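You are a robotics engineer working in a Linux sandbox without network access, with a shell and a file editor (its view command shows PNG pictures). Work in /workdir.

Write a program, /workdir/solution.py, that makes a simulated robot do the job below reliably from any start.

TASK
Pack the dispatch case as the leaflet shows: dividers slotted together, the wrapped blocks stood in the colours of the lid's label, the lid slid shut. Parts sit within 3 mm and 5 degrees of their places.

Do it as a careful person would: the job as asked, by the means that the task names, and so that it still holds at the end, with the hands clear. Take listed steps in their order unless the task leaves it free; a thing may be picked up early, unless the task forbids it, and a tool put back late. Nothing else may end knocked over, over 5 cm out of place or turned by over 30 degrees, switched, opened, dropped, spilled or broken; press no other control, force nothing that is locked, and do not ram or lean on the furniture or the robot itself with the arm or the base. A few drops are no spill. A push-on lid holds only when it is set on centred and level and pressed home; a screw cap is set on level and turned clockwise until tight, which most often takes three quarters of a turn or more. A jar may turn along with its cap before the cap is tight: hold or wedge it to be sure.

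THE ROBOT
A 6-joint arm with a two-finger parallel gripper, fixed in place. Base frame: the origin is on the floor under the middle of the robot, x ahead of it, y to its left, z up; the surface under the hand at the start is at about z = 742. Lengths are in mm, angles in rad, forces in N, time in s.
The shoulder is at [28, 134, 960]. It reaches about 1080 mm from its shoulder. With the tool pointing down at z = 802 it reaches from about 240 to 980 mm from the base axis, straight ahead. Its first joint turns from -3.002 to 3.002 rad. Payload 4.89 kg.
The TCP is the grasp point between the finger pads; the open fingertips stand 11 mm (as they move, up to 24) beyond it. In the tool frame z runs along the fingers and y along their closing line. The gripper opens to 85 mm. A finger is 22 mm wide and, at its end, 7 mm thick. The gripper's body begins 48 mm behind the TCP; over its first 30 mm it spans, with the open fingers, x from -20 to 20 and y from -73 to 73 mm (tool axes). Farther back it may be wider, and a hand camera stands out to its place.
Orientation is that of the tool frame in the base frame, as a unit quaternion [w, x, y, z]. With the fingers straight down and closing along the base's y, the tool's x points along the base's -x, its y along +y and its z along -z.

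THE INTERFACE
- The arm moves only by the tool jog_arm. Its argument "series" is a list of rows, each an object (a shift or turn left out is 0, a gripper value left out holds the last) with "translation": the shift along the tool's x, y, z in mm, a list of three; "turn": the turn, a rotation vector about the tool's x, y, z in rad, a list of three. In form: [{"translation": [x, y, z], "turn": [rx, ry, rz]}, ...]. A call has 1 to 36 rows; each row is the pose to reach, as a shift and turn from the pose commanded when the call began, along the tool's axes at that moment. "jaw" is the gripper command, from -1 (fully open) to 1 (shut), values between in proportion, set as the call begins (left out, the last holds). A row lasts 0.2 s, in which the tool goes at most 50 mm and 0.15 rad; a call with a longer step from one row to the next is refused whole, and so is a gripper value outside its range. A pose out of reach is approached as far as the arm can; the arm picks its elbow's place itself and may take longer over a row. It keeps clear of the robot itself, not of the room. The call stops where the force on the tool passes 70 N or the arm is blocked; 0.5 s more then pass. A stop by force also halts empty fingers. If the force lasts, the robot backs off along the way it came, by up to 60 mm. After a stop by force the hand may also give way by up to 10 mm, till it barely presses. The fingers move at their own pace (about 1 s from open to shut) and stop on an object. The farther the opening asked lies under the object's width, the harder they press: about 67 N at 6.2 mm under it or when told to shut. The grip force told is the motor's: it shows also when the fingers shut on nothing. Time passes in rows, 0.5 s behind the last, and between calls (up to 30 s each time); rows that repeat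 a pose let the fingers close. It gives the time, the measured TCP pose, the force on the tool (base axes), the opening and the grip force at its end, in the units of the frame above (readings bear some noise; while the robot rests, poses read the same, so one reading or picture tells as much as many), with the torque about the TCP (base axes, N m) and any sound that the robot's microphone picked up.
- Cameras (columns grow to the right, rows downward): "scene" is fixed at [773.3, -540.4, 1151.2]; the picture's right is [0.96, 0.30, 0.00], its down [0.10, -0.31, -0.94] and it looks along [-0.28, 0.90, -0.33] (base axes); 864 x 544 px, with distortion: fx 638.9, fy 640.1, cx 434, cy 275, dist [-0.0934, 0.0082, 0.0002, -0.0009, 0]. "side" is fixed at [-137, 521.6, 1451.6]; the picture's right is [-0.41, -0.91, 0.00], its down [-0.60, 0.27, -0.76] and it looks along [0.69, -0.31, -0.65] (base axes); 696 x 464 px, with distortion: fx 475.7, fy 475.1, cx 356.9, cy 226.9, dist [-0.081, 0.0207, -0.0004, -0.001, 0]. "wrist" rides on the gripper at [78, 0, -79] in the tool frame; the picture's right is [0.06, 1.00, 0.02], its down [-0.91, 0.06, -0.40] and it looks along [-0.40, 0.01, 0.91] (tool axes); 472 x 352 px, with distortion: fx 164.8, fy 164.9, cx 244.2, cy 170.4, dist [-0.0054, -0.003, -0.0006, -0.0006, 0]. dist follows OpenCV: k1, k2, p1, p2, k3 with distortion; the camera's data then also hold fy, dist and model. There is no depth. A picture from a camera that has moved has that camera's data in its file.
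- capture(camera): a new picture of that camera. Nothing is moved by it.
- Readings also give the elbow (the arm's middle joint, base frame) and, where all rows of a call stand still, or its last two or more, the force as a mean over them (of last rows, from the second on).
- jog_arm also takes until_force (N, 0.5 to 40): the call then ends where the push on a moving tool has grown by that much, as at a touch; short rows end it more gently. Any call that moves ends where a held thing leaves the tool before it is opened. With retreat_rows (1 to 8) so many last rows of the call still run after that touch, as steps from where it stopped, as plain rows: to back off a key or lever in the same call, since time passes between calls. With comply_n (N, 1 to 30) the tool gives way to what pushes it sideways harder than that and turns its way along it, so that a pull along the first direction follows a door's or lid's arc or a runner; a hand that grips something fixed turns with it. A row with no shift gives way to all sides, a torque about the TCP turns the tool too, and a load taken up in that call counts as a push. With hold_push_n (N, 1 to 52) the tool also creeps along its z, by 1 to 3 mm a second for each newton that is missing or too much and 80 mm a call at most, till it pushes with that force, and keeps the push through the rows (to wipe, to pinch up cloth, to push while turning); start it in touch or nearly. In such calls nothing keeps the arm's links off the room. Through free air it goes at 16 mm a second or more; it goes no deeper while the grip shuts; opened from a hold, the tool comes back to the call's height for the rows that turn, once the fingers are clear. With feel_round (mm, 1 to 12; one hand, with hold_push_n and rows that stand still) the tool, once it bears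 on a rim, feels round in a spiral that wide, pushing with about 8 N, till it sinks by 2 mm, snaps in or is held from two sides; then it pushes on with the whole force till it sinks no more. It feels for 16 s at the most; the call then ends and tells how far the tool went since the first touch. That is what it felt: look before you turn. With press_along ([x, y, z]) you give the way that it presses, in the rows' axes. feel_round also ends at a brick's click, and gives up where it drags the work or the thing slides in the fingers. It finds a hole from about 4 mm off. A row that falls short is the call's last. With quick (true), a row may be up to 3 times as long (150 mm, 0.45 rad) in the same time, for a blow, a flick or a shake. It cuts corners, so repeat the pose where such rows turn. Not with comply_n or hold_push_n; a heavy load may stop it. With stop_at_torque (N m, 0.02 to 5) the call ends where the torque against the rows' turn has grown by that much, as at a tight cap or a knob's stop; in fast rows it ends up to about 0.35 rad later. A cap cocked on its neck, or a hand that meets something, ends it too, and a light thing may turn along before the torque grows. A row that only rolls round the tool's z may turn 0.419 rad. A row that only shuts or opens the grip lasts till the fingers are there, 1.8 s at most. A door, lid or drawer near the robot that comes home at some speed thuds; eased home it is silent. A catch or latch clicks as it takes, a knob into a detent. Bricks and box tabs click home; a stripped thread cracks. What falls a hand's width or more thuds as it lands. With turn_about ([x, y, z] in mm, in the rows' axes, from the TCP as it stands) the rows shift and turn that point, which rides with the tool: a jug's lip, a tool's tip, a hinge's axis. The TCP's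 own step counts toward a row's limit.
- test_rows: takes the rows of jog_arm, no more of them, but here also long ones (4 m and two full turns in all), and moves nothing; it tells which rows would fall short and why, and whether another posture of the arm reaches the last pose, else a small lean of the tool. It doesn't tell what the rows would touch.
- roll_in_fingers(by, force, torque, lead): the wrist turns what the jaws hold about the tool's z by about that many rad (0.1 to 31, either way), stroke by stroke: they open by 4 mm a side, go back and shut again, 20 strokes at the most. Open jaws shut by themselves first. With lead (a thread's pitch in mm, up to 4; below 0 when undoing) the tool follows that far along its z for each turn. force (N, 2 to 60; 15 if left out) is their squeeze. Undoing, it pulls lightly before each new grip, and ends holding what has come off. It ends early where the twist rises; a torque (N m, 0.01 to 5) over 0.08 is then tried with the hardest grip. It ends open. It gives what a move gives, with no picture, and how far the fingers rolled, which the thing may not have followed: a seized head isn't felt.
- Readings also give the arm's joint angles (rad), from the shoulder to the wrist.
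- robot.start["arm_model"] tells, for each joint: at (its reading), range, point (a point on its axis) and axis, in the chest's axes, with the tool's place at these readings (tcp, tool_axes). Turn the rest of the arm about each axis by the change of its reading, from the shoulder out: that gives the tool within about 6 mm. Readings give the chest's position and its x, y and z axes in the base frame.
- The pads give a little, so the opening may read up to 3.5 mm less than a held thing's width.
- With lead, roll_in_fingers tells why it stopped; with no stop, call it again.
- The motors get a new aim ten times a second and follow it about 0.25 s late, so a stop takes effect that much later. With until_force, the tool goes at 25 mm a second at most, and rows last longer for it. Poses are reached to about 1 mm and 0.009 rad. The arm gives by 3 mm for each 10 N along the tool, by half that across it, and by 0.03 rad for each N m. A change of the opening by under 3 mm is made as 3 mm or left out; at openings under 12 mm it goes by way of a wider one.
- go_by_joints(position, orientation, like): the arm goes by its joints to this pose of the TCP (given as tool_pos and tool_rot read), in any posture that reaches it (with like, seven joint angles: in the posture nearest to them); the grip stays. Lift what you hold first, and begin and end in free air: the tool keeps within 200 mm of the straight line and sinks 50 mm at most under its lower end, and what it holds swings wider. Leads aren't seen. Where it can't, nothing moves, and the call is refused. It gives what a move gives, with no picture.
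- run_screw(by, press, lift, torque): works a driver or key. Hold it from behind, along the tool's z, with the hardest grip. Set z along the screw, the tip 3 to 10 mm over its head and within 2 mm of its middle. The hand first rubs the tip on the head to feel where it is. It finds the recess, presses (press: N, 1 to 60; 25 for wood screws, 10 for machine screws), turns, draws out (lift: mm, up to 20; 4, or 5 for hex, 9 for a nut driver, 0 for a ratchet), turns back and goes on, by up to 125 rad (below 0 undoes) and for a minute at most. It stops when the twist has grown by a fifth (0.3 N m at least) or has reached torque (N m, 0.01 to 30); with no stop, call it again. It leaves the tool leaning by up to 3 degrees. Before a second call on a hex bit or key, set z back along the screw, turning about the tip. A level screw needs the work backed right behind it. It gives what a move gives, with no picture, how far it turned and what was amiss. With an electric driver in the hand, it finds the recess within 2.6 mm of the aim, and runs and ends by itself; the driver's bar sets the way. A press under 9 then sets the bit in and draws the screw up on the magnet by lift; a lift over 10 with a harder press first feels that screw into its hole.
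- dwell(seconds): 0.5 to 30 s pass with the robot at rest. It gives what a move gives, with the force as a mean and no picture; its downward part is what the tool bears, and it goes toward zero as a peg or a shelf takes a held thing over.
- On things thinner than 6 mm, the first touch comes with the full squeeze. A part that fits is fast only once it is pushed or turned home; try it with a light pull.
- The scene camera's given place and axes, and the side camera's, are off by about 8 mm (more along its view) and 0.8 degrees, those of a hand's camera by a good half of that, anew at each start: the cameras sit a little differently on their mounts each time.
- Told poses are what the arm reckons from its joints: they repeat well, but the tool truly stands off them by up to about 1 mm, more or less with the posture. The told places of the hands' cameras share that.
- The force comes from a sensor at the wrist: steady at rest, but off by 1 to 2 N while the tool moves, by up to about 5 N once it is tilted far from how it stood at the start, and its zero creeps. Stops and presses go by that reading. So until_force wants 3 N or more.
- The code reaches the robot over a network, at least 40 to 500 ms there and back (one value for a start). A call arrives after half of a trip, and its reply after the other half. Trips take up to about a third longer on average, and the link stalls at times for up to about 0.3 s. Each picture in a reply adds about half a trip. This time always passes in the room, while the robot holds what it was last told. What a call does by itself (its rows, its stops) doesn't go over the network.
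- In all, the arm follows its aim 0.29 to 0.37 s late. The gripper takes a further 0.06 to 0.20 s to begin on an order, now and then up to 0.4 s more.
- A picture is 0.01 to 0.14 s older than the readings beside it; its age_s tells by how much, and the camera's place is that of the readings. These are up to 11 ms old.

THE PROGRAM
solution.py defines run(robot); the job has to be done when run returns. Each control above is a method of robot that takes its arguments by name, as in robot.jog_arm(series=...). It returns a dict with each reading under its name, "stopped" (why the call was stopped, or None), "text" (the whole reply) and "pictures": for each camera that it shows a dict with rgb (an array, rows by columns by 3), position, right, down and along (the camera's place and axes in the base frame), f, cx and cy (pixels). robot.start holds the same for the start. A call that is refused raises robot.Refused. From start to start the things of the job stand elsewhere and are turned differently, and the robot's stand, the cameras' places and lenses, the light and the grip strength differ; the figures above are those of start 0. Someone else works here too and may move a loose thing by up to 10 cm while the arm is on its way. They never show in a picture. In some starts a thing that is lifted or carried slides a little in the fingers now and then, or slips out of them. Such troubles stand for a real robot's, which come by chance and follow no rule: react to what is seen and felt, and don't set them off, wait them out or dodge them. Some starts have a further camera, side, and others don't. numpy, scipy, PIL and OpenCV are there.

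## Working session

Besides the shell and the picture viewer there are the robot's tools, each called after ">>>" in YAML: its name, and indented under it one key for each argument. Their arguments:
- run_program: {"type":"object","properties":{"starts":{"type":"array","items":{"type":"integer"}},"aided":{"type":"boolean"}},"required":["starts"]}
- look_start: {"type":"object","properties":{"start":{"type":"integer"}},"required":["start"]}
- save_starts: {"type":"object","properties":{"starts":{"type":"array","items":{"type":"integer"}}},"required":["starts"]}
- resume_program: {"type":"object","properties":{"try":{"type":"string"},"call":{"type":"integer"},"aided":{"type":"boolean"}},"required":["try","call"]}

Start 0 reads:
time: 0.0
tool_pos: [386.5, 215.5, 1053.3]
tool_rot: [-0.001, 0.001, 1.0, 0.0]
ft_force: [0.0, 0.0, 0.0]
torque: [0.0, 0.0, 0.0]
opening: 85.1
gripper_force: 0.2
joint angles: [0.232, -0.281, 0.0, 2.039, 1.756, 1.571, 0.236]
elbow: [-55.9, -20.0, 1367.9]
chest position: [0.1, -0.0, 960.1]
chest axes: [[1.0, 0.0, 0.0], [0.0, 1.0, 0.0], [0.0, 0.0, 1.0]]
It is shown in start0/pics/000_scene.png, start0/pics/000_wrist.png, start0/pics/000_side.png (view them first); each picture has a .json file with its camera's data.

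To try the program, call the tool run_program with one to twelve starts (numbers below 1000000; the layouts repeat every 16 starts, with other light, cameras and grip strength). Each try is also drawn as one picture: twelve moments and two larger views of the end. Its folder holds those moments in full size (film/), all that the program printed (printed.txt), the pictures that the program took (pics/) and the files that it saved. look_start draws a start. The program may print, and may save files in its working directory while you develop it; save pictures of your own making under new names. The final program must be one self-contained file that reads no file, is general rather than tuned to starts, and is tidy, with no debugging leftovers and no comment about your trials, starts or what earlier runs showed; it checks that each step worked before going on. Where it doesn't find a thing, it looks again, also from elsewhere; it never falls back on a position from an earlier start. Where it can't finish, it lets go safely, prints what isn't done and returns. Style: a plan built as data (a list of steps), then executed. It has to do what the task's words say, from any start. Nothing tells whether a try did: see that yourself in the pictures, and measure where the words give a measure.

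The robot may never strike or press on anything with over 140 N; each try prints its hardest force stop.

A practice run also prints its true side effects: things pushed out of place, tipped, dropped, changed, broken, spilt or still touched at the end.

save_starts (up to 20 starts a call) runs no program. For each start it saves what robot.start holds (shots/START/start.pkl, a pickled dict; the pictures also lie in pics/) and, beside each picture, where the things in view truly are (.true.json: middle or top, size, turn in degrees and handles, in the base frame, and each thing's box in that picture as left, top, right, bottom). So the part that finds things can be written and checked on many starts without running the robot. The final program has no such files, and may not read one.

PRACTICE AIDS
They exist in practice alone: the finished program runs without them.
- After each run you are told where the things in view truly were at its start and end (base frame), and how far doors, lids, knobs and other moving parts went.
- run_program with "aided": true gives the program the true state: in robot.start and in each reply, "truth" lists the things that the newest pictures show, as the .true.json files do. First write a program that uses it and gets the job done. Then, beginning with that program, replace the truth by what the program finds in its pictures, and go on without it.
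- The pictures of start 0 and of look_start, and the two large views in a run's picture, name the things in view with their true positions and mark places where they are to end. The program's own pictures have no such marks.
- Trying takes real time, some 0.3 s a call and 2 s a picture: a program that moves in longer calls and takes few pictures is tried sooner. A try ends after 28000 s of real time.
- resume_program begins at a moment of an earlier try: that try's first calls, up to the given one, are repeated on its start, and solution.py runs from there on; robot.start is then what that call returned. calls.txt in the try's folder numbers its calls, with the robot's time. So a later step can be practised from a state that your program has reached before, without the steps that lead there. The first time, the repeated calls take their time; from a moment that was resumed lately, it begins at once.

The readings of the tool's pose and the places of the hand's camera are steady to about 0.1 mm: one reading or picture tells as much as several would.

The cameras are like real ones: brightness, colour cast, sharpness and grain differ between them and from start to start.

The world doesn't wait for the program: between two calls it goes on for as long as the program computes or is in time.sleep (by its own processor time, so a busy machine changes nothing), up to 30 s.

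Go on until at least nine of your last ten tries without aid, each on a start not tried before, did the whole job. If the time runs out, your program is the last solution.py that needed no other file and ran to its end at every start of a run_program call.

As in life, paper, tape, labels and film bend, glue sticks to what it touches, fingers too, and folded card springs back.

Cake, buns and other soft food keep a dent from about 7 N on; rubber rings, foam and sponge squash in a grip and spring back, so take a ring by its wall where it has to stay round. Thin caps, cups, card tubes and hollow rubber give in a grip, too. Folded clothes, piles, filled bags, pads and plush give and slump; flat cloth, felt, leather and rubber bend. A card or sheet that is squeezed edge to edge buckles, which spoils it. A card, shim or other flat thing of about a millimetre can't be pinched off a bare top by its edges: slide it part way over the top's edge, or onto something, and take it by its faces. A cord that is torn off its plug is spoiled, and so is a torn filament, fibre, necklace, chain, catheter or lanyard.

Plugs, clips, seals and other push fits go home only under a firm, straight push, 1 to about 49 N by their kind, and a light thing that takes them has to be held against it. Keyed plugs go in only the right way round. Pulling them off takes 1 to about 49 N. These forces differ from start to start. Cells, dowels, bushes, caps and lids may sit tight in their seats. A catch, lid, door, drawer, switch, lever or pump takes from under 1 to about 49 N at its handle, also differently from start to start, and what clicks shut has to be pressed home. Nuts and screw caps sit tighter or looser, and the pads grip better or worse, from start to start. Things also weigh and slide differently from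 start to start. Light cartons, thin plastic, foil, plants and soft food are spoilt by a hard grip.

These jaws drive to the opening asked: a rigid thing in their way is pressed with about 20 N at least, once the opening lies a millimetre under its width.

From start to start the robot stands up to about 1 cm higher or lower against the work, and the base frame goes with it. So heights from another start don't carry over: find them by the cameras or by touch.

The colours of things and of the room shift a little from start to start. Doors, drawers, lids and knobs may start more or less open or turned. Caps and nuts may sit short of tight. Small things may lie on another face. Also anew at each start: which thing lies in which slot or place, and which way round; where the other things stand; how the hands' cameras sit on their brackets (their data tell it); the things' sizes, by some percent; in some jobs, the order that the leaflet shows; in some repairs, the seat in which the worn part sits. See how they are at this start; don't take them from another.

```bash
cd /workdir; ls -laR . | head -50; cat start0/pics/*.json; nproc; free -g; python3 -c "import cv2, scipy, numpy; print(cv2.__version__, scipy.__version__, numpy.__version__)"
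```

```text
.:
total 16
drwxr-xr-x  4 agent agent 4096 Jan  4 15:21 .
drwxr-xr-x 22 root  root  4096 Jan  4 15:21 ..
drwxr-xr-x  2 agent agent 4096 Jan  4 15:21 pics
drwxr-xr-x  3 agent agent 4096 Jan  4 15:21 start0

./pics:
total 8
drwxr-xr-x 2 agent agent 4096 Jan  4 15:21 .
drwxr-xr-x 4 agent agent 4096 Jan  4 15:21 ..

./start0:
total 12
drwxr-xr-x 3 agent agent 4096 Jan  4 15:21 .
drwxr-xr-x 4 agent agent 4096 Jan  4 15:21 ..
drwxr-xr-x 2 agent agent 4096 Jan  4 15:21 pics

./start0/pics:
total 1352
drwxr-xr-x 2 agent agent   4096 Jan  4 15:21 .
drwxr-xr-x 3 agent agent   4096 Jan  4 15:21 ..
-rw-r--r-- 1 agent agent    275 Jan  1  1970 000_scene.json
-rw-r--r-- 1 agent agent 567154 Jan  1  1970 000_scene.png
-rw-r--r-- 1 agent agent    274 Jan  1  1970 000_side.json
-rw-r--r-- 1 agent agent 540948 Jan  1  1970 000_side.png
-rw-r--r-- 1 agent agent    275 Jan  1  1970 000_wrist.json
-rw-r--r-- 1 agent agent 249816 Jan  1  1970 000_wrist.png
{"position": [773.3, -540.4, 1151.2], "right": [0.9551, 0.2963, 0.0], "down": [0.0976, -0.3147, -0.9441], "along": [-0.2797, 0.9018, -0.3295], "f": 638.9, "cx": 434.0, "cy": 275.0, "fy": 640.1, "dist": [-0.0934, 0.0082, 0.0002, -0.0009, 0], "model": "radial", "age_s": 0.067}{"position": [-137.0, 521.6, 1451.6], "right": [-0.4102, -0.912, 0.0], "down": [-0.5957, 0.268, -0.7572], "along": [0.6905, -0.3106, -0.6532], "f": 475.7, "cx": 356.9, "cy": 226.9, "fy": 475.1, "dist": [-0.081, 0.0207, -0.0004, -0.001, 0], "model": "radial", "age_s": 0.106}{"position": [309.0, 214.6, 1133.2], "right": [-0.0588, 0.9981, -0.0149], "down": [0.9135, 0.0599, 0.4024], "along": [0.4026, 0.01, -0.9154], "f": 164.8, "cx": 244.2, "cy": 170.4, "fy": 164.9, "dist": [-0.0054, -0.003, -0.0006, -0.0006, 0], "model": "radial", "age_s": 0.023}2
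               total        used        free      shared  buff/cache   available
Mem:               3           0           3           0           0           3
Swap:              0           0           0
4.12.0 1.16.1 2.3.5
```

View /workdir/start0/pics/000_scene.png

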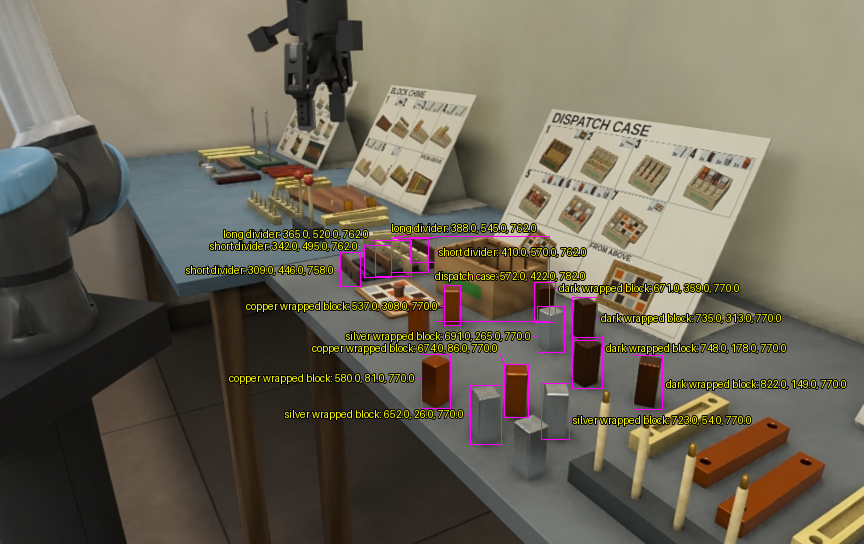

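View /workdir/start0/pics/000_wrist.png

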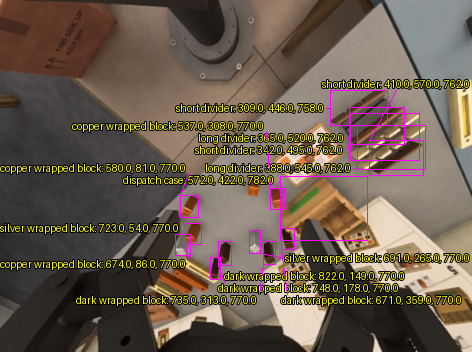

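View /workdir/start0/pics/000_side.png

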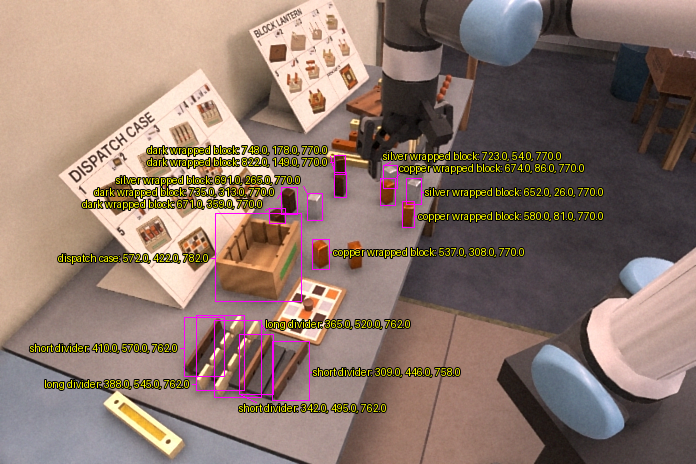

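>>> save_starts:
  starts: [0,1,2,3,4,5,6,7,8,9,10,11,12,13,14,15]

```text
shots/0: start.pkl, pics/000_scene.true.json, pics/000_wrist.true.json, pics/000_side.true.json
shots/1: start.pkl, pics/000_scene.true.json, pics/000_wrist.true.json, pics/000_side.true.json
shots/2: start.pkl, pics/000_scene.true.json, pics/000_wrist.true.json, pics/000_side.true.json
shots/3: start.pkl, pics/000_scene.true.json, pics/000_wrist.true.json, pics/000_side.true.json
shots/4: start.pkl, pics/000_scene.true.json, pics/000_wrist.true.json, pics/000_side.true.json
shots/5: start.pkl, pics/000_scene.true.json, pics/000_wrist.true.json, pics/000_side.true.json
shots/6: start.pkl, pics/000_scene.true.json, pics/000_wrist.true.json, pics/000_side.true.json
shots/7: start.pkl, pics/000_scene.true.json, pics/000_wrist.true.json, pics/000_side.true.json
shots/8: start.pkl, pics/000_scene.true.json, pics/000_wrist.true.json, pics/000_side.true.json
shots/9: start.pkl, pics/000_scene.true.json, pics/000_wrist.true.json, pics/000_side.true.json
shots/10: start.pkl, pics/000_scene.true.json, pics/000_wrist.true.json, pics/000_side.true.json
shots/11: start.pkl, pics/000_scene.true.json, pics/000_wrist.true.json, pics/000_side.true.json
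shots/12: start.pkl, pics/000_scene.true.json, pics/000_wrist.true.json, pics/000_side.true.json
shots/13: start.pkl, pics/000_scene.true.json, pics/000_wrist.true.json, pics/000_side.true.json
shots/14: start.pkl, pics/000_scene.true.json, pics/000_wrist.true.json, pics/000_side.true.json
shots/15: start.pkl, pics/000_scene.true.json, pics/000_wrist.true.json, pics/000_side.true.json
```

```bash
cd /workdir; ls -R shots/0; cat shots/0/pics/000_scene.true.json; echo; cat shots/0/pics/000_side.true.json | head -c 1500; python3 -c "
import pickle
s=pickle.load(open('shots/0/start.pkl','rb'))
for k,v in s.items():
    if k!='pictures': print(k,repr(v))
for k,v in s['pictures'].items(): print(k,{a:(b if a!='rgb' else b.shape) for a,b in v.items()})
"
```

```text
shots/0:
pics
start.pkl

shots/0/pics:
000_scene.json
000_scene.png
000_scene.true.json
000_side.json
000_side.png
000_side.true.json
000_wrist.json
000_wrist.png
000_wrist.true.json
{"time_s": 0.0, "things": [{"name": "dispatch case", "centre": [572.0, 422.0, 782.0], "size": [150.0, 116.0, 79.0], "yaw": -37.0, "tilt": 0, "foot_top_z": [742.0, 821.0], "box": [435, 236, 549, 321]}, {"name": "long divider", "centre": [365.0, 520.0, 762.0], "size": [137.0, 6.0, 32.0], "yaw": -42.0, "tilt": 0, "foot_top_z": [746.0, 778.0], "box": [375, 240, 411, 276]}, {"name": "long divider", "centre": [388.0, 545.0, 762.0], "size": [137.0, 6.0, 32.0], "yaw": -42.0, "tilt": 0, "foot_top_z": [746.0, 778.0], "box": [391, 238, 428, 272]}, {"name": "short divider", "centre": [309.0, 446.0, 758.0], "size": [103.0, 6.0, 32.0], "yaw": -49.0, "tilt": 0, "foot_top_z": [742.0, 774.0], "box": [340, 252, 360, 286]}, {"name": "short divider", "centre": [342.0, 495.0, 762.0], "size": [103.0, 6.0, 32.0], "yaw": -42.0, "tilt": 0, "foot_top_z": [746.0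, 778.0], "box": [364, 245, 391, 277]}, {"name": "short divider", "centre": [410.0, 570.0, 762.0], "size": [103.0, 6.0, 32.0], "yaw": -42.0, "tilt": 0, "foot_top_z": [746.0, 778.0], "box": [410, 237, 435, 262]}, {"name": "copper wrapped block", "centre": [674.0, 86.0, 770.0], "size": [24.0, 24.0, 56.0], "yaw": -166.0, "tilt": 0, "foot_top_z": [742.0, 798.0], "box": [504, 364, 528, 417]}, {"name": "silver wrapped block", "centre": [723.0, 54.0, 770.0], "size": [24.0, 24.0, 56.0], "yaw": -166.0, "tilt": 0, "foot_top_z": [742.0, 798.0], "box": [541, 383, 569, 439]}, {"name": "dark wrapped block", "centre": [822.0, 149.0, 770.0], "size": [24.0, 24.0, 56.0], "yaw": -7.0, "tilt": 0, "foot_top_z": [742.0, 798.0], "box": [633, 355, 662, 409]}, {"name": "silver wrapped block", "centre": [691.0, 265.0, 770.0], "size": [24.0, 24.0, 56.0], "yaw": 47.0, "tilt": 0, "foot_top_z": [742.0, 798.0], "box": [537, 306, 564, 352]}, {"name": "dark wrapped block", "centre": [748.0, 178.0, 770.0], "size": [24.0, 24.0, 56.0], "yaw": 139.0, "tilt": 0, "foot_top_z": [742.0, 798.0], "box": [572, 337, 602, 388]}, {"name": "copper wrapped block", "centre": [537.0, 308.0, 770.0], "size": [24.0, 24.0, 56.0], "yaw": 16.0, "tilt": 0, "foot_top_z": [742.0, 798.0], "box": [444, 285, 460, 325]}, {"name": "copper wrapped block", "centre": [580.0, 81.0, 770.0], "size": [24.0, 24.0, 56.0], "yaw": 61.0, "tilt": 0, "foot_top_z": [742.0, 798.0], "box": [421, 354, 450, 408]}, {"name": "dark wrapped block", "centre": [671.0, 359.0, 770.0], "size": [24.0, 24.0, 56.0], "yaw": -68.0, "tilt": 0, "foot_top_z": [742.0, 798.0], "box": [534, 282, 555, 322]}, {"name": "silver wrapped block", "centre": [652.0, 26.0, 770.0], "size": [24.0, 24.0, 56.0], "yaw": 34.0, "tilt": 0, "foot_top_z": [742.0, 798.0], "box": [470, 385, 501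, 444]}, {"name": "dark wrapped block", "centre": [735.0, 313.0, 770.0], "size": [24.0, 24.0, 56.0], "yaw": 126.0, "tilt": 0, "foot_top_z": [742.0, 798.0], "box": [572, 297, 597, 340]}]}
{"time_s": 0.0, "things": [{"name": "dispatch case", "centre": [572.0, 422.0, 782.0], "size": [150.0, 116.0, 79.0], "yaw": -37.0, "tilt": 0, "foot_top_z": [742.0, 821.0], "box": [215, 213, 301, 301]}, {"name": "long divider", "centre": [365.0, 520.0, 762.0], "size": [137.0, 6.0, 32.0], "yaw": -42.0, "tilt": 0, "foot_top_z": [746.0, 778.0], "box": [214, 320, 261, 397]}, {"name": "long divider", "centre": [388.0, 545.0, 762.0], "size": [137.0, 6.0, 32.0], "yaw": -42.0, "tilt": 0, "foot_top_z": [746.0, 778.0], "box": [196, 315, 244, 390]}, {"name": "short divider", "centre": [309.0, 446.0, 758.0], "size": [103.0, 6.0, 32.0], "yaw": -49.0, "tilt": 0, "foot_top_z": [742.0, 774.0], "box": [272, 341, 309, 400]}, {"name": "short divider", "centre": [342.0, 495.0, 762.0], "size": [103.0, 6.0, 32.0], "yaw": -42.0, "tilt": 0, "foot_top_z": [746.0, 778.0], "box": [239, 334, 273, 394]}, {"name": "short divider", "centre": [410.0, 570.0, 762.0], "size": [103.0, 6.0, 32.0], "yaw": -42.0, "tilt": 0, "foot_top_z": [746.0, 778.0], "box": [184, 317, 224, 376]}, {"name": "copper wrapped block", "centre": [674.0, 86.0, 770.0], "size": [24.0, 24.0, 56.0], "yaw": -166.0, "tilt": 0, "foot_top_z": [742.0, 798.0], "box": [380, 178, 395, 205]}, {"name": "silver wrapped block", "centre": [723.0, 54.0, 770.0], "size": [24.0, 24.0, 56.0], "yaw": -166.0, "tilt": 0, "foot_top_z": [742.0, 798.0], "box": [383, 165, 397, 188]}, {"name": "dark wrapped block", "centre": [822.0, 149.0, 770.0], "size": [24.0, 24.0stopped None
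text 'time: 0.0\ntool_pos: [386.5, 215.5, 1053.3]\ntool_rot: [-0.001, 0.001, 1.0, 0.0]\nft_force: [0.0, 0.0, 0.0]\ntorque: [0.0, 0.0, 0.0]\nopening: 85.1\ngripper_force: 0.2\njoint angles: [0.232, -0.281, 0.0, 2.039, 1.756, 1.571, 0.236]\nelbow: [-55.9, -20.0, 1367.9]\nchest position: [0.1, -0.0, 960.1]\nchest axes: [[1.0, 0.0, 0.0], [0.0, 1.0, 0.0], [0.0, 0.0, 1.0]]'
time 0.0
tool_pos [386.5, 215.5, 1053.3]
tool_rot [-0.001, 0.001, 1.0, 0.0]
ft_force [0.0, 0.0, 0.0]
torque [0.0, 0.0, 0.0]
opening 85.1
gripper_force 0.2
joint angles [0.232, -0.281, 0.0, 2.039, 1.756, 1.571, 0.236]
elbow [-55.9, -20.0, 1367.9]
chest position [0.1, -0.0, 960.1]
chest axes [[1.0, 0.0, 0.0], [0.0, 1.0, 0.0], [0.0, 0.0, 1.0]]
arm_model {'at': [0.23283, -0.28013, 0.0, 2.03785, 1.75667, 1.56992, 0.23492], 'range': [[-2.96706, 2.96706], [-1.65806, 1.95477], [0.0, 0.0], [0.03491, 2.86234], [-1.15192, 4.76475], [-2.96706, 2.96706], [-3.05433, 3.05433]], 'point': [[60.0, 0.0, 0.0], [28.2, 134.3, 0.0], [28.2, 134.3, 0.0], [-56.0, -20.3, 408.4], [318.8, 68.6, 335.6], [289.5, 192.2, 335.6], [386.7, 215.3, 235.5]], 'axis': [[0.0, 0.0, 1.0], [-0.2308, 0.973, 0.0], [0.0, 0.0, 0.0], [-0.2308, 0.973, 0.0], [0.2308, -0.973, 0.0], [-0.973, -0.2308, 0.001], [-0.0011, 0.0006, -1.0]], 'slides': [False, False, False, False, False, False, False], 'tcp': [386.5, 215.4, 93.5], 'tool_axes': [[-1.0, 0.0021, 0.0011], [0.0021, 1.0, 0.0006], [-0.0011, 0.0006, -1.0]]}
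scene {'position': array([ 773.3, -540.4, 1151.2]), 'right': array([0.9551, 0.2963, 0.    ]), 'down': array([ 0.0976, -0.3147, -0.9441]), 'along': array([-0.2797,  0.9018, -0.3295]), 'f': 638.9, 'cx': 434.0, 'cy': 275.0, 'fy': 640.1, 'dist': array([-0.0934,  0.0082,  0.0002, -0.0009,  0.    ]), 'model': 'radial', 'age_s': 0.067, 'rgb': (544, 864, 3)}
wrist {'position': array([ 309. ,  214.6, 1133.2]), 'right': array([-0.0588,  0.9981, -0.0149]), 'down': array([0.9135, 0.0599, 0.4024]), 'along': array([ 0.4026,  0.01  , -0.9154]), 'f': 164.8, 'cx': 244.2, 'cy': 170.4, 'fy': 164.9, 'dist': array([-0.0054, -0.003 , -0.0006, -0.0006,  0.    ]), 'model': 'radial', 'age_s': 0.023, 'rgb': (352, 472, 3)}
side {'position': array([-137. ,  521.6, 1451.6]), 'right': array([-0.4102, -0.912 ,  0.    ]), 'down': array([-0.5957,  0.268 , -0.7572]), 'along': array([ 0.6905, -0.3106, -0.6532]), 'f': 475.7, 'cx': 356.9, 'cy': 226.9, 'fy': 475.1, 'dist': array([-0.081 ,  0.0207, -0.0004, -0.001 ,  0.    ]), 'model': 'radial', 'age_s': 0.106, 'rgb': (464, 696, 3)}
```

```bash
cd /workdir; cat > /tmp/sum.py <<'E'
import json,pickle,glob
for s in range(16):
    st=pickle.load(open(f'shots/{s}/start.pkl','rb'))
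    T={}
    for c in ('scene','side','wrist'):
        try: d=json.load(open(f'shots/{s}/pics/000_{c}.true.json'))
        except: continue
        for t in d['things']:
            T[(t['name'],tuple(t.get('centre',t.get('top',[]))))]=t
    print('== start',s,st['tool_pos'],st['tool_rot'],list(st['pictures']), st['joint angles'])
    for k in sorted(T):
        t=T[k]
        print('  ',{a:b for a,b in t.items() if a not in('box',)}.values())
E
python3 /tmp/sum.py | sed 's/dict_values//' | head -130
```

```text
== start 0 [386.5, 215.5, 1053.3] [-0.001, 0.001, 1.0, 0.0] ['scene', 'wrist', 'side'] [0.232, -0.281, 0.0, 2.039, 1.756, 1.571, 0.236]
   (['copper wrapped block', [537.0, 308.0, 770.0], [24.0, 24.0, 56.0], 16.0, 0, [742.0, 798.0]])
   (['copper wrapped block', [580.0, 81.0, 770.0], [24.0, 24.0, 56.0], 61.0, 0, [742.0, 798.0]])
   (['copper wrapped block', [674.0, 86.0, 770.0], [24.0, 24.0, 56.0], -166.0, 0, [742.0, 798.0]])
   (['dark wrapped block', [671.0, 359.0, 770.0], [24.0, 24.0, 56.0], -68.0, 0, [742.0, 798.0]])
   (['dark wrapped block', [735.0, 313.0, 770.0], [24.0, 24.0, 56.0], 126.0, 0, [742.0, 798.0]])
   (['dark wrapped block', [748.0, 178.0, 770.0], [24.0, 24.0, 56.0], 139.0, 0, [742.0, 798.0]])
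   (['dark wrapped block', [822.0, 149.0, 770.0], [24.0, 24.0, 56.0], -7.0, 0, [742.0, 798.0]])
   (['dispatch case', [572.0, 422.0, 782.0], [150.0, 116.0, 79.0], -37.0, 0, [742.0, 821.0]])
   (['long divider', [365.0, 520.0, 762.0], [137.0, 6.0, 32.0], -42.0, 0, [746.0, 778.0]])
   (['long divider', [388.0, 545.0, 762.0], [137.0, 6.0, 32.0], -42.0, 0, [746.0, 778.0]])
   (['short divider', [309.0, 446.0, 758.0], [103.0, 6.0, 32.0], -49.0, 0, [742.0, 774.0]])
   (['short divider', [342.0, 495.0, 762.0], [103.0, 6.0, 32.0], -42.0, 0, [746.0, 778.0]])
   (['short divider', [410.0, 570.0, 762.0], [103.0, 6.0, 32.0], -42.0, 0, [746.0, 778.0]])
   (['silver wrapped block', [652.0, 26.0, 770.0], [24.0, 24.0, 56.0], 34.0, 0, [742.0, 798.0]])
   (['silver wrapped block', [691.0, 265.0, 770.0], [24.0, 24.0, 56.0], 47.0, 0, [742.0, 798.0]])
   (['silver wrapped block', [723.0, 54.0, 770.0], [24.0, 24.0, 56.0], -166.0, 0, [742.0, 798.0]])
== start 1 [152.0, 421.1, 1083.7] [-0.001, 0.0, 1.0, 0.0] ['scene', 'wrist', 'side'] [1.038, -0.187, 0.0, 1.89, 1.702, 1.569, 1.038]
   (['copper wrapped block', [313.0, 656.0, 777.0], [24.0, 24.0, 56.0], -95.0, 0, [749.0, 805.0]])
   (['copper wrapped block', [336.0, 582.0, 777.0], [24.0, 24.0, 56.0], 85.0, 0, [749.0, 805.0]])
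   (['copper wrapped block', [473.0, 442.0, 777.0], [24.0, 24.0, 56.0], -63.0, 0, [749.0, 805.0]])
   (['dark wrapped block', [401.0, 733.0, 777.0], [24.0, 24.0, 56.0], -9.0, 0, [749.0, 805.0]])
   (['dark wrapped block', [426.0, 467.0, 777.0], [24.0, 24.0, 56.0], 127.0, 0, [749.0, 805.0]])
   (['dark wrapped block', [473.0, 654.0, 777.0], [24.0, 24.0, 56.0], -111.0, 0, [749.0, 805.0]])
   (['dark wrapped block', [565.0, 516.0, 777.0], [24.0, 24.0, 56.0], 105.0, 0, [749.0, 805.0]])
   (['dispatch case', [163.0, 667.0, 788.0], [149.0, 115.0, 78.0], -173.0, 0, [749.0, 828.0]])
   (['long divider', [-19.0, 654.0, 769.0], [136.0, 6.0, 32.0], 4.0, 0, [753.0, 785.0]])
   (['long divider', [-17.0, 620.0, 769.0], [136.0, 6.0, 32.0], 4.0, 0, [753.0, 785.0]])
   (['short divider', [-15.0, 587.0, 769.0], [102.0, 6.0, 32.0], 4.0, 0, [753.0, 785.0]])
   (['short divider', [-13.0, 554.0, 769.0], [102.0, 6.0, 32.0], 4.0, 0, [753.0, 785.0]])
   (['short divider', [-11.0, 520.0, 769.0], [102.0, 6.0, 32.0], 4.0, 0, [753.0, 785.0]])
   (['silver wrapped block', [357.0, 644.0, 777.0], [24.0, 24.0, 56.0], 128.0, 0, [749.0, 805.0]])
   (['silver wrapped block', [372.0, 542.0, 777.0], [24.0, 24.0, 56.0], 120.0, 0, [749.0, 805.0]])
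   (['silver wrapped block', [551.0, 692.0, 777.0], [24.0, 24.0, 56.0], -89.0, 0, [749.0, 805.0]])
== start 2 [455.2, 421.3, 1020.4] [0.0, 0.0, 1.0, 0.0] ['scene', 'wrist', 'side'] [0.583, 0.206, 0.0, 1.66, 1.866, 1.571, 0.583]
   (['copper wrapped block', [143.0, 733.0, 766.0], [25.0, 25.0, 58.0], -158.0, 0, [737.0, 795.0]])
   (['copper wrapped block', [413.0, 538.0, 766.0], [25.0, 25.0, 58.0], 93.0, 0, [737.0, 795.0]])
   (['copper wrapped block', [476.0, 528.0, 766.0], [25.0, 25.0, 58.0], 137.0, 0, [737.0, 795.0]])
   (['dark wrapped block', [372.0, 524.0, 766.0], [25.0, 25.0, 58.0], -172.0, 0, [737.0, 795.0]])
   (['dark wrapped block', [405.0, 663.0, 766.0], [25.0, 25.0, 58.0], 145.0, 0, [737.0, 795.0]])
   (['dark wrapped block', [513.0, 641.0, 766.0], [25.0, 25.0, 58.0], 127.0, 0, [737.0, 795.0]])
   (['dark wrapped block', [593.0, 613.0, 766.0], [25.0, 25.0, 58.0], -23.0, 0, [737.0, 795.0]])
   (['dispatch case', [303.0, 761.0, 777.0], [154.0, 119.0, 81.0], -12.0, 0, [737.0, 818.0]])
   (['long divider', [16.0, 650.0, 757.0], [141.0, 6.0, 33.0], -3.0, 0, [741.0, 773.0]])
   (['long divider', [24.0, 788.0, 757.0], [141.0, 6.0, 33.0], -3.0, 0, [741.0, 773.0]])
   (['short divider', [18.0, 684.0, 757.0], [106.0, 6.0, 33.0], -3.0, 0, [741.0, 773.0]])
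   (['short divider', [20.0, 719.0, 757.0], [106.0, 6.0, 33.0], -3.0, 0, [741.0, 773.0]])
   (['short divider', [22.0, 753.0, 757.0], [106.0, 6.0, 33.0], -3.0, 0, [741.0, 773.0]])
   (['silver wrapped block', [381.0, 597.0, 766.0], [25.0, 25.0, 58.0], -112.0, 0, [737.0, 795.0]])
   (['silver wrapped block', [540.0, 850.0, 766.0], [25.0, 25.0, 58.0], 120.0, 0, [737.0, 795.0]])
   (['silver wrapped block', [546.0, 745.0, 766.0], [25.0, 25.0, 58.0], -114.0, 0, [737.0, 795.0]])
== start 3 [552.0, 270.2, 1014.3] [0.0, -0.001, 1.0, -0.001] ['scene', 'wrist', 'side'] [0.262, 0.173, 0.0, 1.717, 1.888, 1.573, 0.26]
   (['copper wrapped block', [597.0, 663.0, 776.0], [26.0, 26.0, 60.0], 153.0, 0, [747.0, 806.0]])
   (['copper wrapped block', [603.0, 517.0, 776.0], [26.0, 26.0, 60.0], -172.0, 0, [747.0, 806.0]])
   (['copper wrapped block', [722.0, 542.0, 776.0], [26.0, 26.0, 60.0], 81.0, 0, [747.0, 806.0]])
   (['dark wrapped block', [461.0, 544.0, 776.0], [26.0, 26.0, 60.0], 86.0, 0, [747.0, 806.0]])
   (['dark wrapped block', [579.0, 754.0, 776.0], [26.0, 26.0, 60.0], -160.0, 0, [747.0, 806.0]])
   (['dark wrapped block', [645.0, 631.0, 776.0], [26.0, 26.0, 60.0], -26.0, 0, [747.0, 806.0]])
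   (['dark wrapped block', [741.0, 744.0, 776.0], [26.0, 26.0, 60.0], 139.0, 0, [747.0, 806.0]])
   (['dispatch case', [339.0, 756.0, 788.0], [159.0, 123.0, 84.0], 22.0, 0, [747.0, 830.0]])
   (['long divider', [128.0, 642.0, 767.0], [145.0, 6.0, 34.0], -4.0, 0, [751.0, 784.0]])
   (['long divider', [135.0, 749.0, 767.0], [145.0, 6.0, 34.0], -4.0, 0, [751.0, 784.0]])
   (['short divider', [123.0, 679.0, 767.0], [109.0, 6.0, 34.0], -4.0, 0, [751.0, 784.0]])
   (['short divider', [133.0, 713.0, 767.0], [109.0, 6.0, 34.0], -4.0, 0, [751.0, 784.0]])
   (['short divider', [137.0, 785.0, 767.0], [109.0, 6.0, 34.0], -4.0, 0, [751.0, 784.0]])
   (['silver wrapped block', [481.0, 841.0, 776.0], [26.0, 26.0, 60.0], -128.0, 0, [747.0, 806.0]])
   (['silver wrapped block', [521.0, 611.0, 776.0], [26.0, 26.0, 60.0], 176.0, 0, [747.0, 806.0]])
   (['silver wrapped block', [594.0, 593.0, 776.0], [26.0, 26.0, 60.0], 53.0, 0, [747.0, 806.0]])
== start 4 [343.8, 459.9, 1038.7] [0.0, -0.001, 1.0, 0.0] ['scene', 'wrist', 'side'] [0.766, 0.106, 0.0, 1.728, 1.833, 1.571, 0.766]
   (['copper wrapped block', [450.0, 697.0, 774.0], [25.0, 25.0, 58.0], 75.0, 0, [745.0, 803.0]])
   (['copper wrapped block', [473.0, 408.0, 774.0], [25.0, 25.0, 58.0], 71.0, 0, [745.0, 803.0]])
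   (['copper wrapped block', [582.0, 522.0, 774.0], [25.0, 25.0, 58.0], 69.0, 0, [745.0, 803.0]])
   (['dark wrapped block', [367.0, 693.0, 774.0], [25.0, 25.0, 58.0], 150.0, 0, [745.0, 803.0]])
   (['dark wrapped block', [503.0, 486.0, 774.0], [25.0, 25.0, 58.0], 75.0, 0, [745.0, 803.0]])
   (['dark wrapped block', [514.0, 665.0, 774.0], [25.0, 25.0, 58.0], -107.0, 0, [745.0, 803.0]])
   (['dark wrapped block', [604.0, 572.0, 774.0], [25.0, 25.0, 58.0], -173.0, 0, [745.0, 803.0]])
   (['dispatch case', [239.0, 636.0, 786.0], [155.0, 120.0, 81.0], 176.0, 0, [745.0, 827.0]])
   (['long divider', [31.0, 610.0, 766.0], [141.0, 6.0, 33.0], 177.0, 0, [749.0, 782.0]])
   (['long divider', [34.0, 680.0, 766.0], [141.0, 6.0, 33.0], -3.0, 0, [749.0, 782.0]])
   (['short divider', [28.0, 540.0, 766.0], [107.0, 6.0, 33.0], -3.0, 0, [749.0, 782.0]])
   (['short divider', [29.0, 575.0, 766.0], [107.0, 6.0, 33.0], -3.0, 0, [749.0, 782.0]])
   (['short divider', [33.0, 645.0, 766.0], [107.0, 6.0, 33.0], 177.0, 0, [749.0, 782.0]])
   (['silver wrapped block', [334.0, 549.0, 774.0], [25.0, 25.0, 58.0], 159.0, 0, [745.0, 803.0]])
   (['silver wrapped block', [488.0, 616.0, 774.0], [25.0, 25.0, 58.0], -57.0, 0, [745.0, 803.0]])
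   (['silver wrapped block', [530.0, 733.0, 774.0], [25.0, 25.0, 58.0], 89.0, 0, [745.0, 803.0]])
== start 5 [485.8, 364.1, 1004.1] [0.0, -0.001, 1.0, 0.0] ['scene', 'wrist', 'side'] [0.466, 0.178, 0.0, 1.738, 1.915, 1.571, 0.464]
   (['copper wrapped block', [429.0, 762.0, 771.0], [24.0, 24.0, 57.0], -94.0, 0, [743.0, 800.0]])
   (['copper wrapped block', [577.0, 658.0, 771.0], [24.0, 24.0, 57.0], -126.0, 0, [743.0, 800.0]])
   (['copper wrapped block', [638.0, 787.0, 771.0], [24.0, 24.0, 57.0], -96.0, 0, [743.0, 800.0]])
   (['dark wrapped block', [561.0, 742.0, 771.0], [24.0, 24.0, 57.0], -61.0, 0, [743.0, 800.0]])
   (['dark wrapped block', [588.0, 578.0, 771.0], [24.0, 24.0, 57.0], -171.0, 0, [743.0, 800.0]])
   (['dark wrapped block', [709.0, 730.0, 771.0], [24.0, 24.0, 57.0], -10.0, 0, [743.0, 800.0]])
   (['dark wrapped block', [723.0, 499.0, 771.0], [24.0, 24.0, 57.0], -80.0, 0, [743.0, 800.0]])
   (['dispatch case', [316.0, 716.0, 783.0], [151.0, 117.0, 79.0], 18.0, 0, [743.0, 822.0]])
   (['long divider', [134.0, 733.0, 763.0], [138.0, 6.0, 32.0], -3.0, 0, [747.0, 779.0]])
   (['long divider', [136.0, 767.0, 763.0], [138.0, 6.0, 32.0], -3.0, 0, [747.0, 779.0]])
   (['short divider', [116.0, 611.0, 759.0], [104.0, 6.0, 32.0], -2.0, 0, [743.0, 775.0]])
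   (['short divider', [131.0, 666.0, 763.0], [104.0, 6.0, 32.0], -3.0, 0, [747.0, 779.0]])
   (['short divider', [133.0, 699.0, 763.0], [104.0, 6.0, 32.0], -3.0, 0, [747.0, 779.0]])
   (['silver wrapped block', [494.0, 670.0, 771.0], [24.0, 24.0, 57.0], 143.0, 0, [743.0, 800.0]])
   (['silver wrapped block', [688.0, 628.0, 771.0], [24.0, 24.0, 57.0], 178.0, 0, [743.0, 800.0]])
   (['silver wrapped block', [738.0, 660.0, 771.0], [24.0, 24.0, 57.0], 72.0, 0, [743.0, 800.0]])
== start 6 [-67.0, 432.0, 1110.8] [0.0, 0.001, 1.0, 0.002] ['scene', 'wrist', 'side'] [1.555, -0.147, 0.0, 1.789, 1.646, 1.571, 1.557]
   (['copper wrapped block', [353.0, 526.0, 775.0], [25.0, 25.0, 57.0], 116.0, 0, [747.0, 804.0]])
   (['copper wrapped block', [437.0, 485.0, 775.0], [25.0, 25.0, 57.0], 142.0, 0, [747.0, 804.0]])
   (['copper wrapped block', [501.0, 424.0, 775.0], [25.0, 25.0, 57.0], 103.0, 0, [747.0, 804.0]])
   (['dark wrapped block', [425.0, 399.0, 775.0], [25.0, 25.0, 57.0], -25.0, 0, [747.0, 804.0]])
   (['dark wrapped block', [455.0, 573.0, 775.0], [25.0, 25.0, 57.0], 159.0, 0, [747.0, 804.0]])
   (['dark wrapped block', [512.0, 490.0, 775.0], [25.0, 25.0, 57.0], -128.0, 0, [747.0, 804.0]])
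   (['dark wrapped block', [576.0, 600.0, 775.0], [25.0, 25.0, 57.0], 39.0, 0, [747.0, 804.0]])
   (['dispatch case', [277.0, 640.0, 787.0], [151.0, 117.0, 79.0], 101.0, 0, [747.0, 826.0]])
   (['long divider', [-1.0, 578.0, 767.0], [138.0, 6.0, 32.0], -179.0, 0, [751.0, 783.0]])
   (['long divider', [0.0, 510.0, 767.0], [138.0, 6.0, 32.0], 1.0, 0, [751.0, 783.0]])
   (['short divider', [-2.0, 612.0, 767.0], [104.0, 6.0, 32.0], 1.0, 0, [751.0, 783.0]])
   (['short divider', [-2.0, 646.0, 767.0], [104.0, 6.0, 32.0], -179.0, 0, [751.0, 783.0]])
   (['short divider', [-1.0, 544.0, 767.0], [104.0, 6.0, 32.0], 1.0, 0, [751.0, 783.0]])
   (['silver wrapped block', [84.0, 608.0, 775.0], [25.0, 25.0, 57.0], 138.0, 0, [747.0, 804.0]])
   (['silver wrapped block', [156.0, 555.0, 775.0], [25.0, 25.0, 57.0], 23.0, 0, [747.0, 804.0]])
   (['silver wrapped block', [549.0, 723.0, 775.0], [25.0, 25.0, 57.0], -103.0, 0, [747.0, 804.0]])
== start 7 [311.3, 519.5, 1089.9] [0.0, 0.0, 1.0, 0.0] ['scene', 'wrist', 'side'] [0.885, 0.171, 0.0, 1.52, 1.691, 1.571, 0.887]
   (['copper wrapped block', [652.0, 150.0, 761.0], [25.0, 25.0, 57.0], -62.0, 0, [733.0, 789.0]])
   (['copper wrapped block', [700.0, 19.0, 761.0], [25.0, 25.0, 57.0], 120.0, 0, [733.0, 789.0]])
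   (['copper wrapped block', [703.0, 191.0, 761.0], [25.0, 25.0, 57.0], -35.0, 0, [733.0, 789.0]])
   (['dark wrapped block', [670.0, 263.0, 761.0], [25.0, 25.0, 57.0], 139.0, 0, [733.0, 789.0]])
   (['dark wrapped block', [762.0, 154.0, 761.0], [25.0, 25.0, 57.0], -66.0, 0, [733.0, 789.0]])
   (['dark wrapped block', [787.0, 198.0, 761.0], [25.0, 25.0, 57.0], -45.0, 0, [733.0, 789.0]])
   (['dark wrapped block', [923.0, 262.0, 761.0], [25.0, 25.0, 57.0], 8.0, 0, [733.0, 789.0]])
   (['dispatch case', [605.0, 406.0, 772.0], [151.0, 117.0, 79.0], -66.0, 0, [733.0, 812.0]])
   (['long divider', [395.0, 568.0, 753.0], [138.0, 6.0, 32.0], -41.0, 0, [736.0, 769.0]])
   (['long divider', [418.0, 594.0, 753.0], [138.0, 6.0, 32.0], -41.0, 0, [736.0, 769.0]])
```

```bash
cd /workdir; mkdir -p dev; python3 -c "
import cv2,numpy as np
for c in ('scene','side','wrist'):
  for g in range(4):
    ims=[cv2.imread(f'shots/{s}/pics/000_{c}.png') for s in range(g*4,g*4+4)]
    print([i.shape for i in ims])
    h,w=ims[0].shape[:2]
    ims=[cv2.resize(i,(w,h)) for i in ims]
    cv2.imwrite(f'dev/m_{c}{g}.png',np.vstack([np.hstack(ims[:2]),np.hstack(ims[2:])]))
im=cv2.imread('shots/0/pics/000_scene.png')
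cv2.imwrite('dev/leaf.png',cv2.resize(im[100:340,490:780],None,fx=5,fy=5,interpolation=cv2.INTER_CUBIC))
"
```

```text
[(544, 864, 3), (544, 864, 3), (544, 864, 3), (544, 864, 3)]
[(544, 864, 3), (544, 864, 3), (544, 864, 3), (544, 864, 3)]
[(544, 864, 3), (544, 864, 3), (544, 864, 3), (544, 864, 3)]
[(544, 864, 3), (544, 864, 3), (544, 864, 3), (544, 864, 3)]
[(464, 696, 3), (464, 696, 3), (464, 696, 3), (464, 696, 3)]
[(464, 696, 3), (464, 696, 3), (464, 696, 3), (464, 696, 3)]
[(464, 696, 3), (464, 696, 3), (464, 696, 3), (464, 696, 3)]
[(464, 696, 3), (464, 696, 3), (464, 696, 3), (464, 696, 3)]
[(352, 472, 3), (352, 472, 3), (352, 472, 3), (352, 472, 3)]
[(352, 472, 3), (352, 472, 3), (352, 472, 3), (352, 472, 3)]
[(352, 472, 3), (352, 472, 3), (352, 472, 3), (352, 472, 3)]
[(352, 472, 3), (352, 472, 3), (352, 472, 3), (352, 472, 3)]
```

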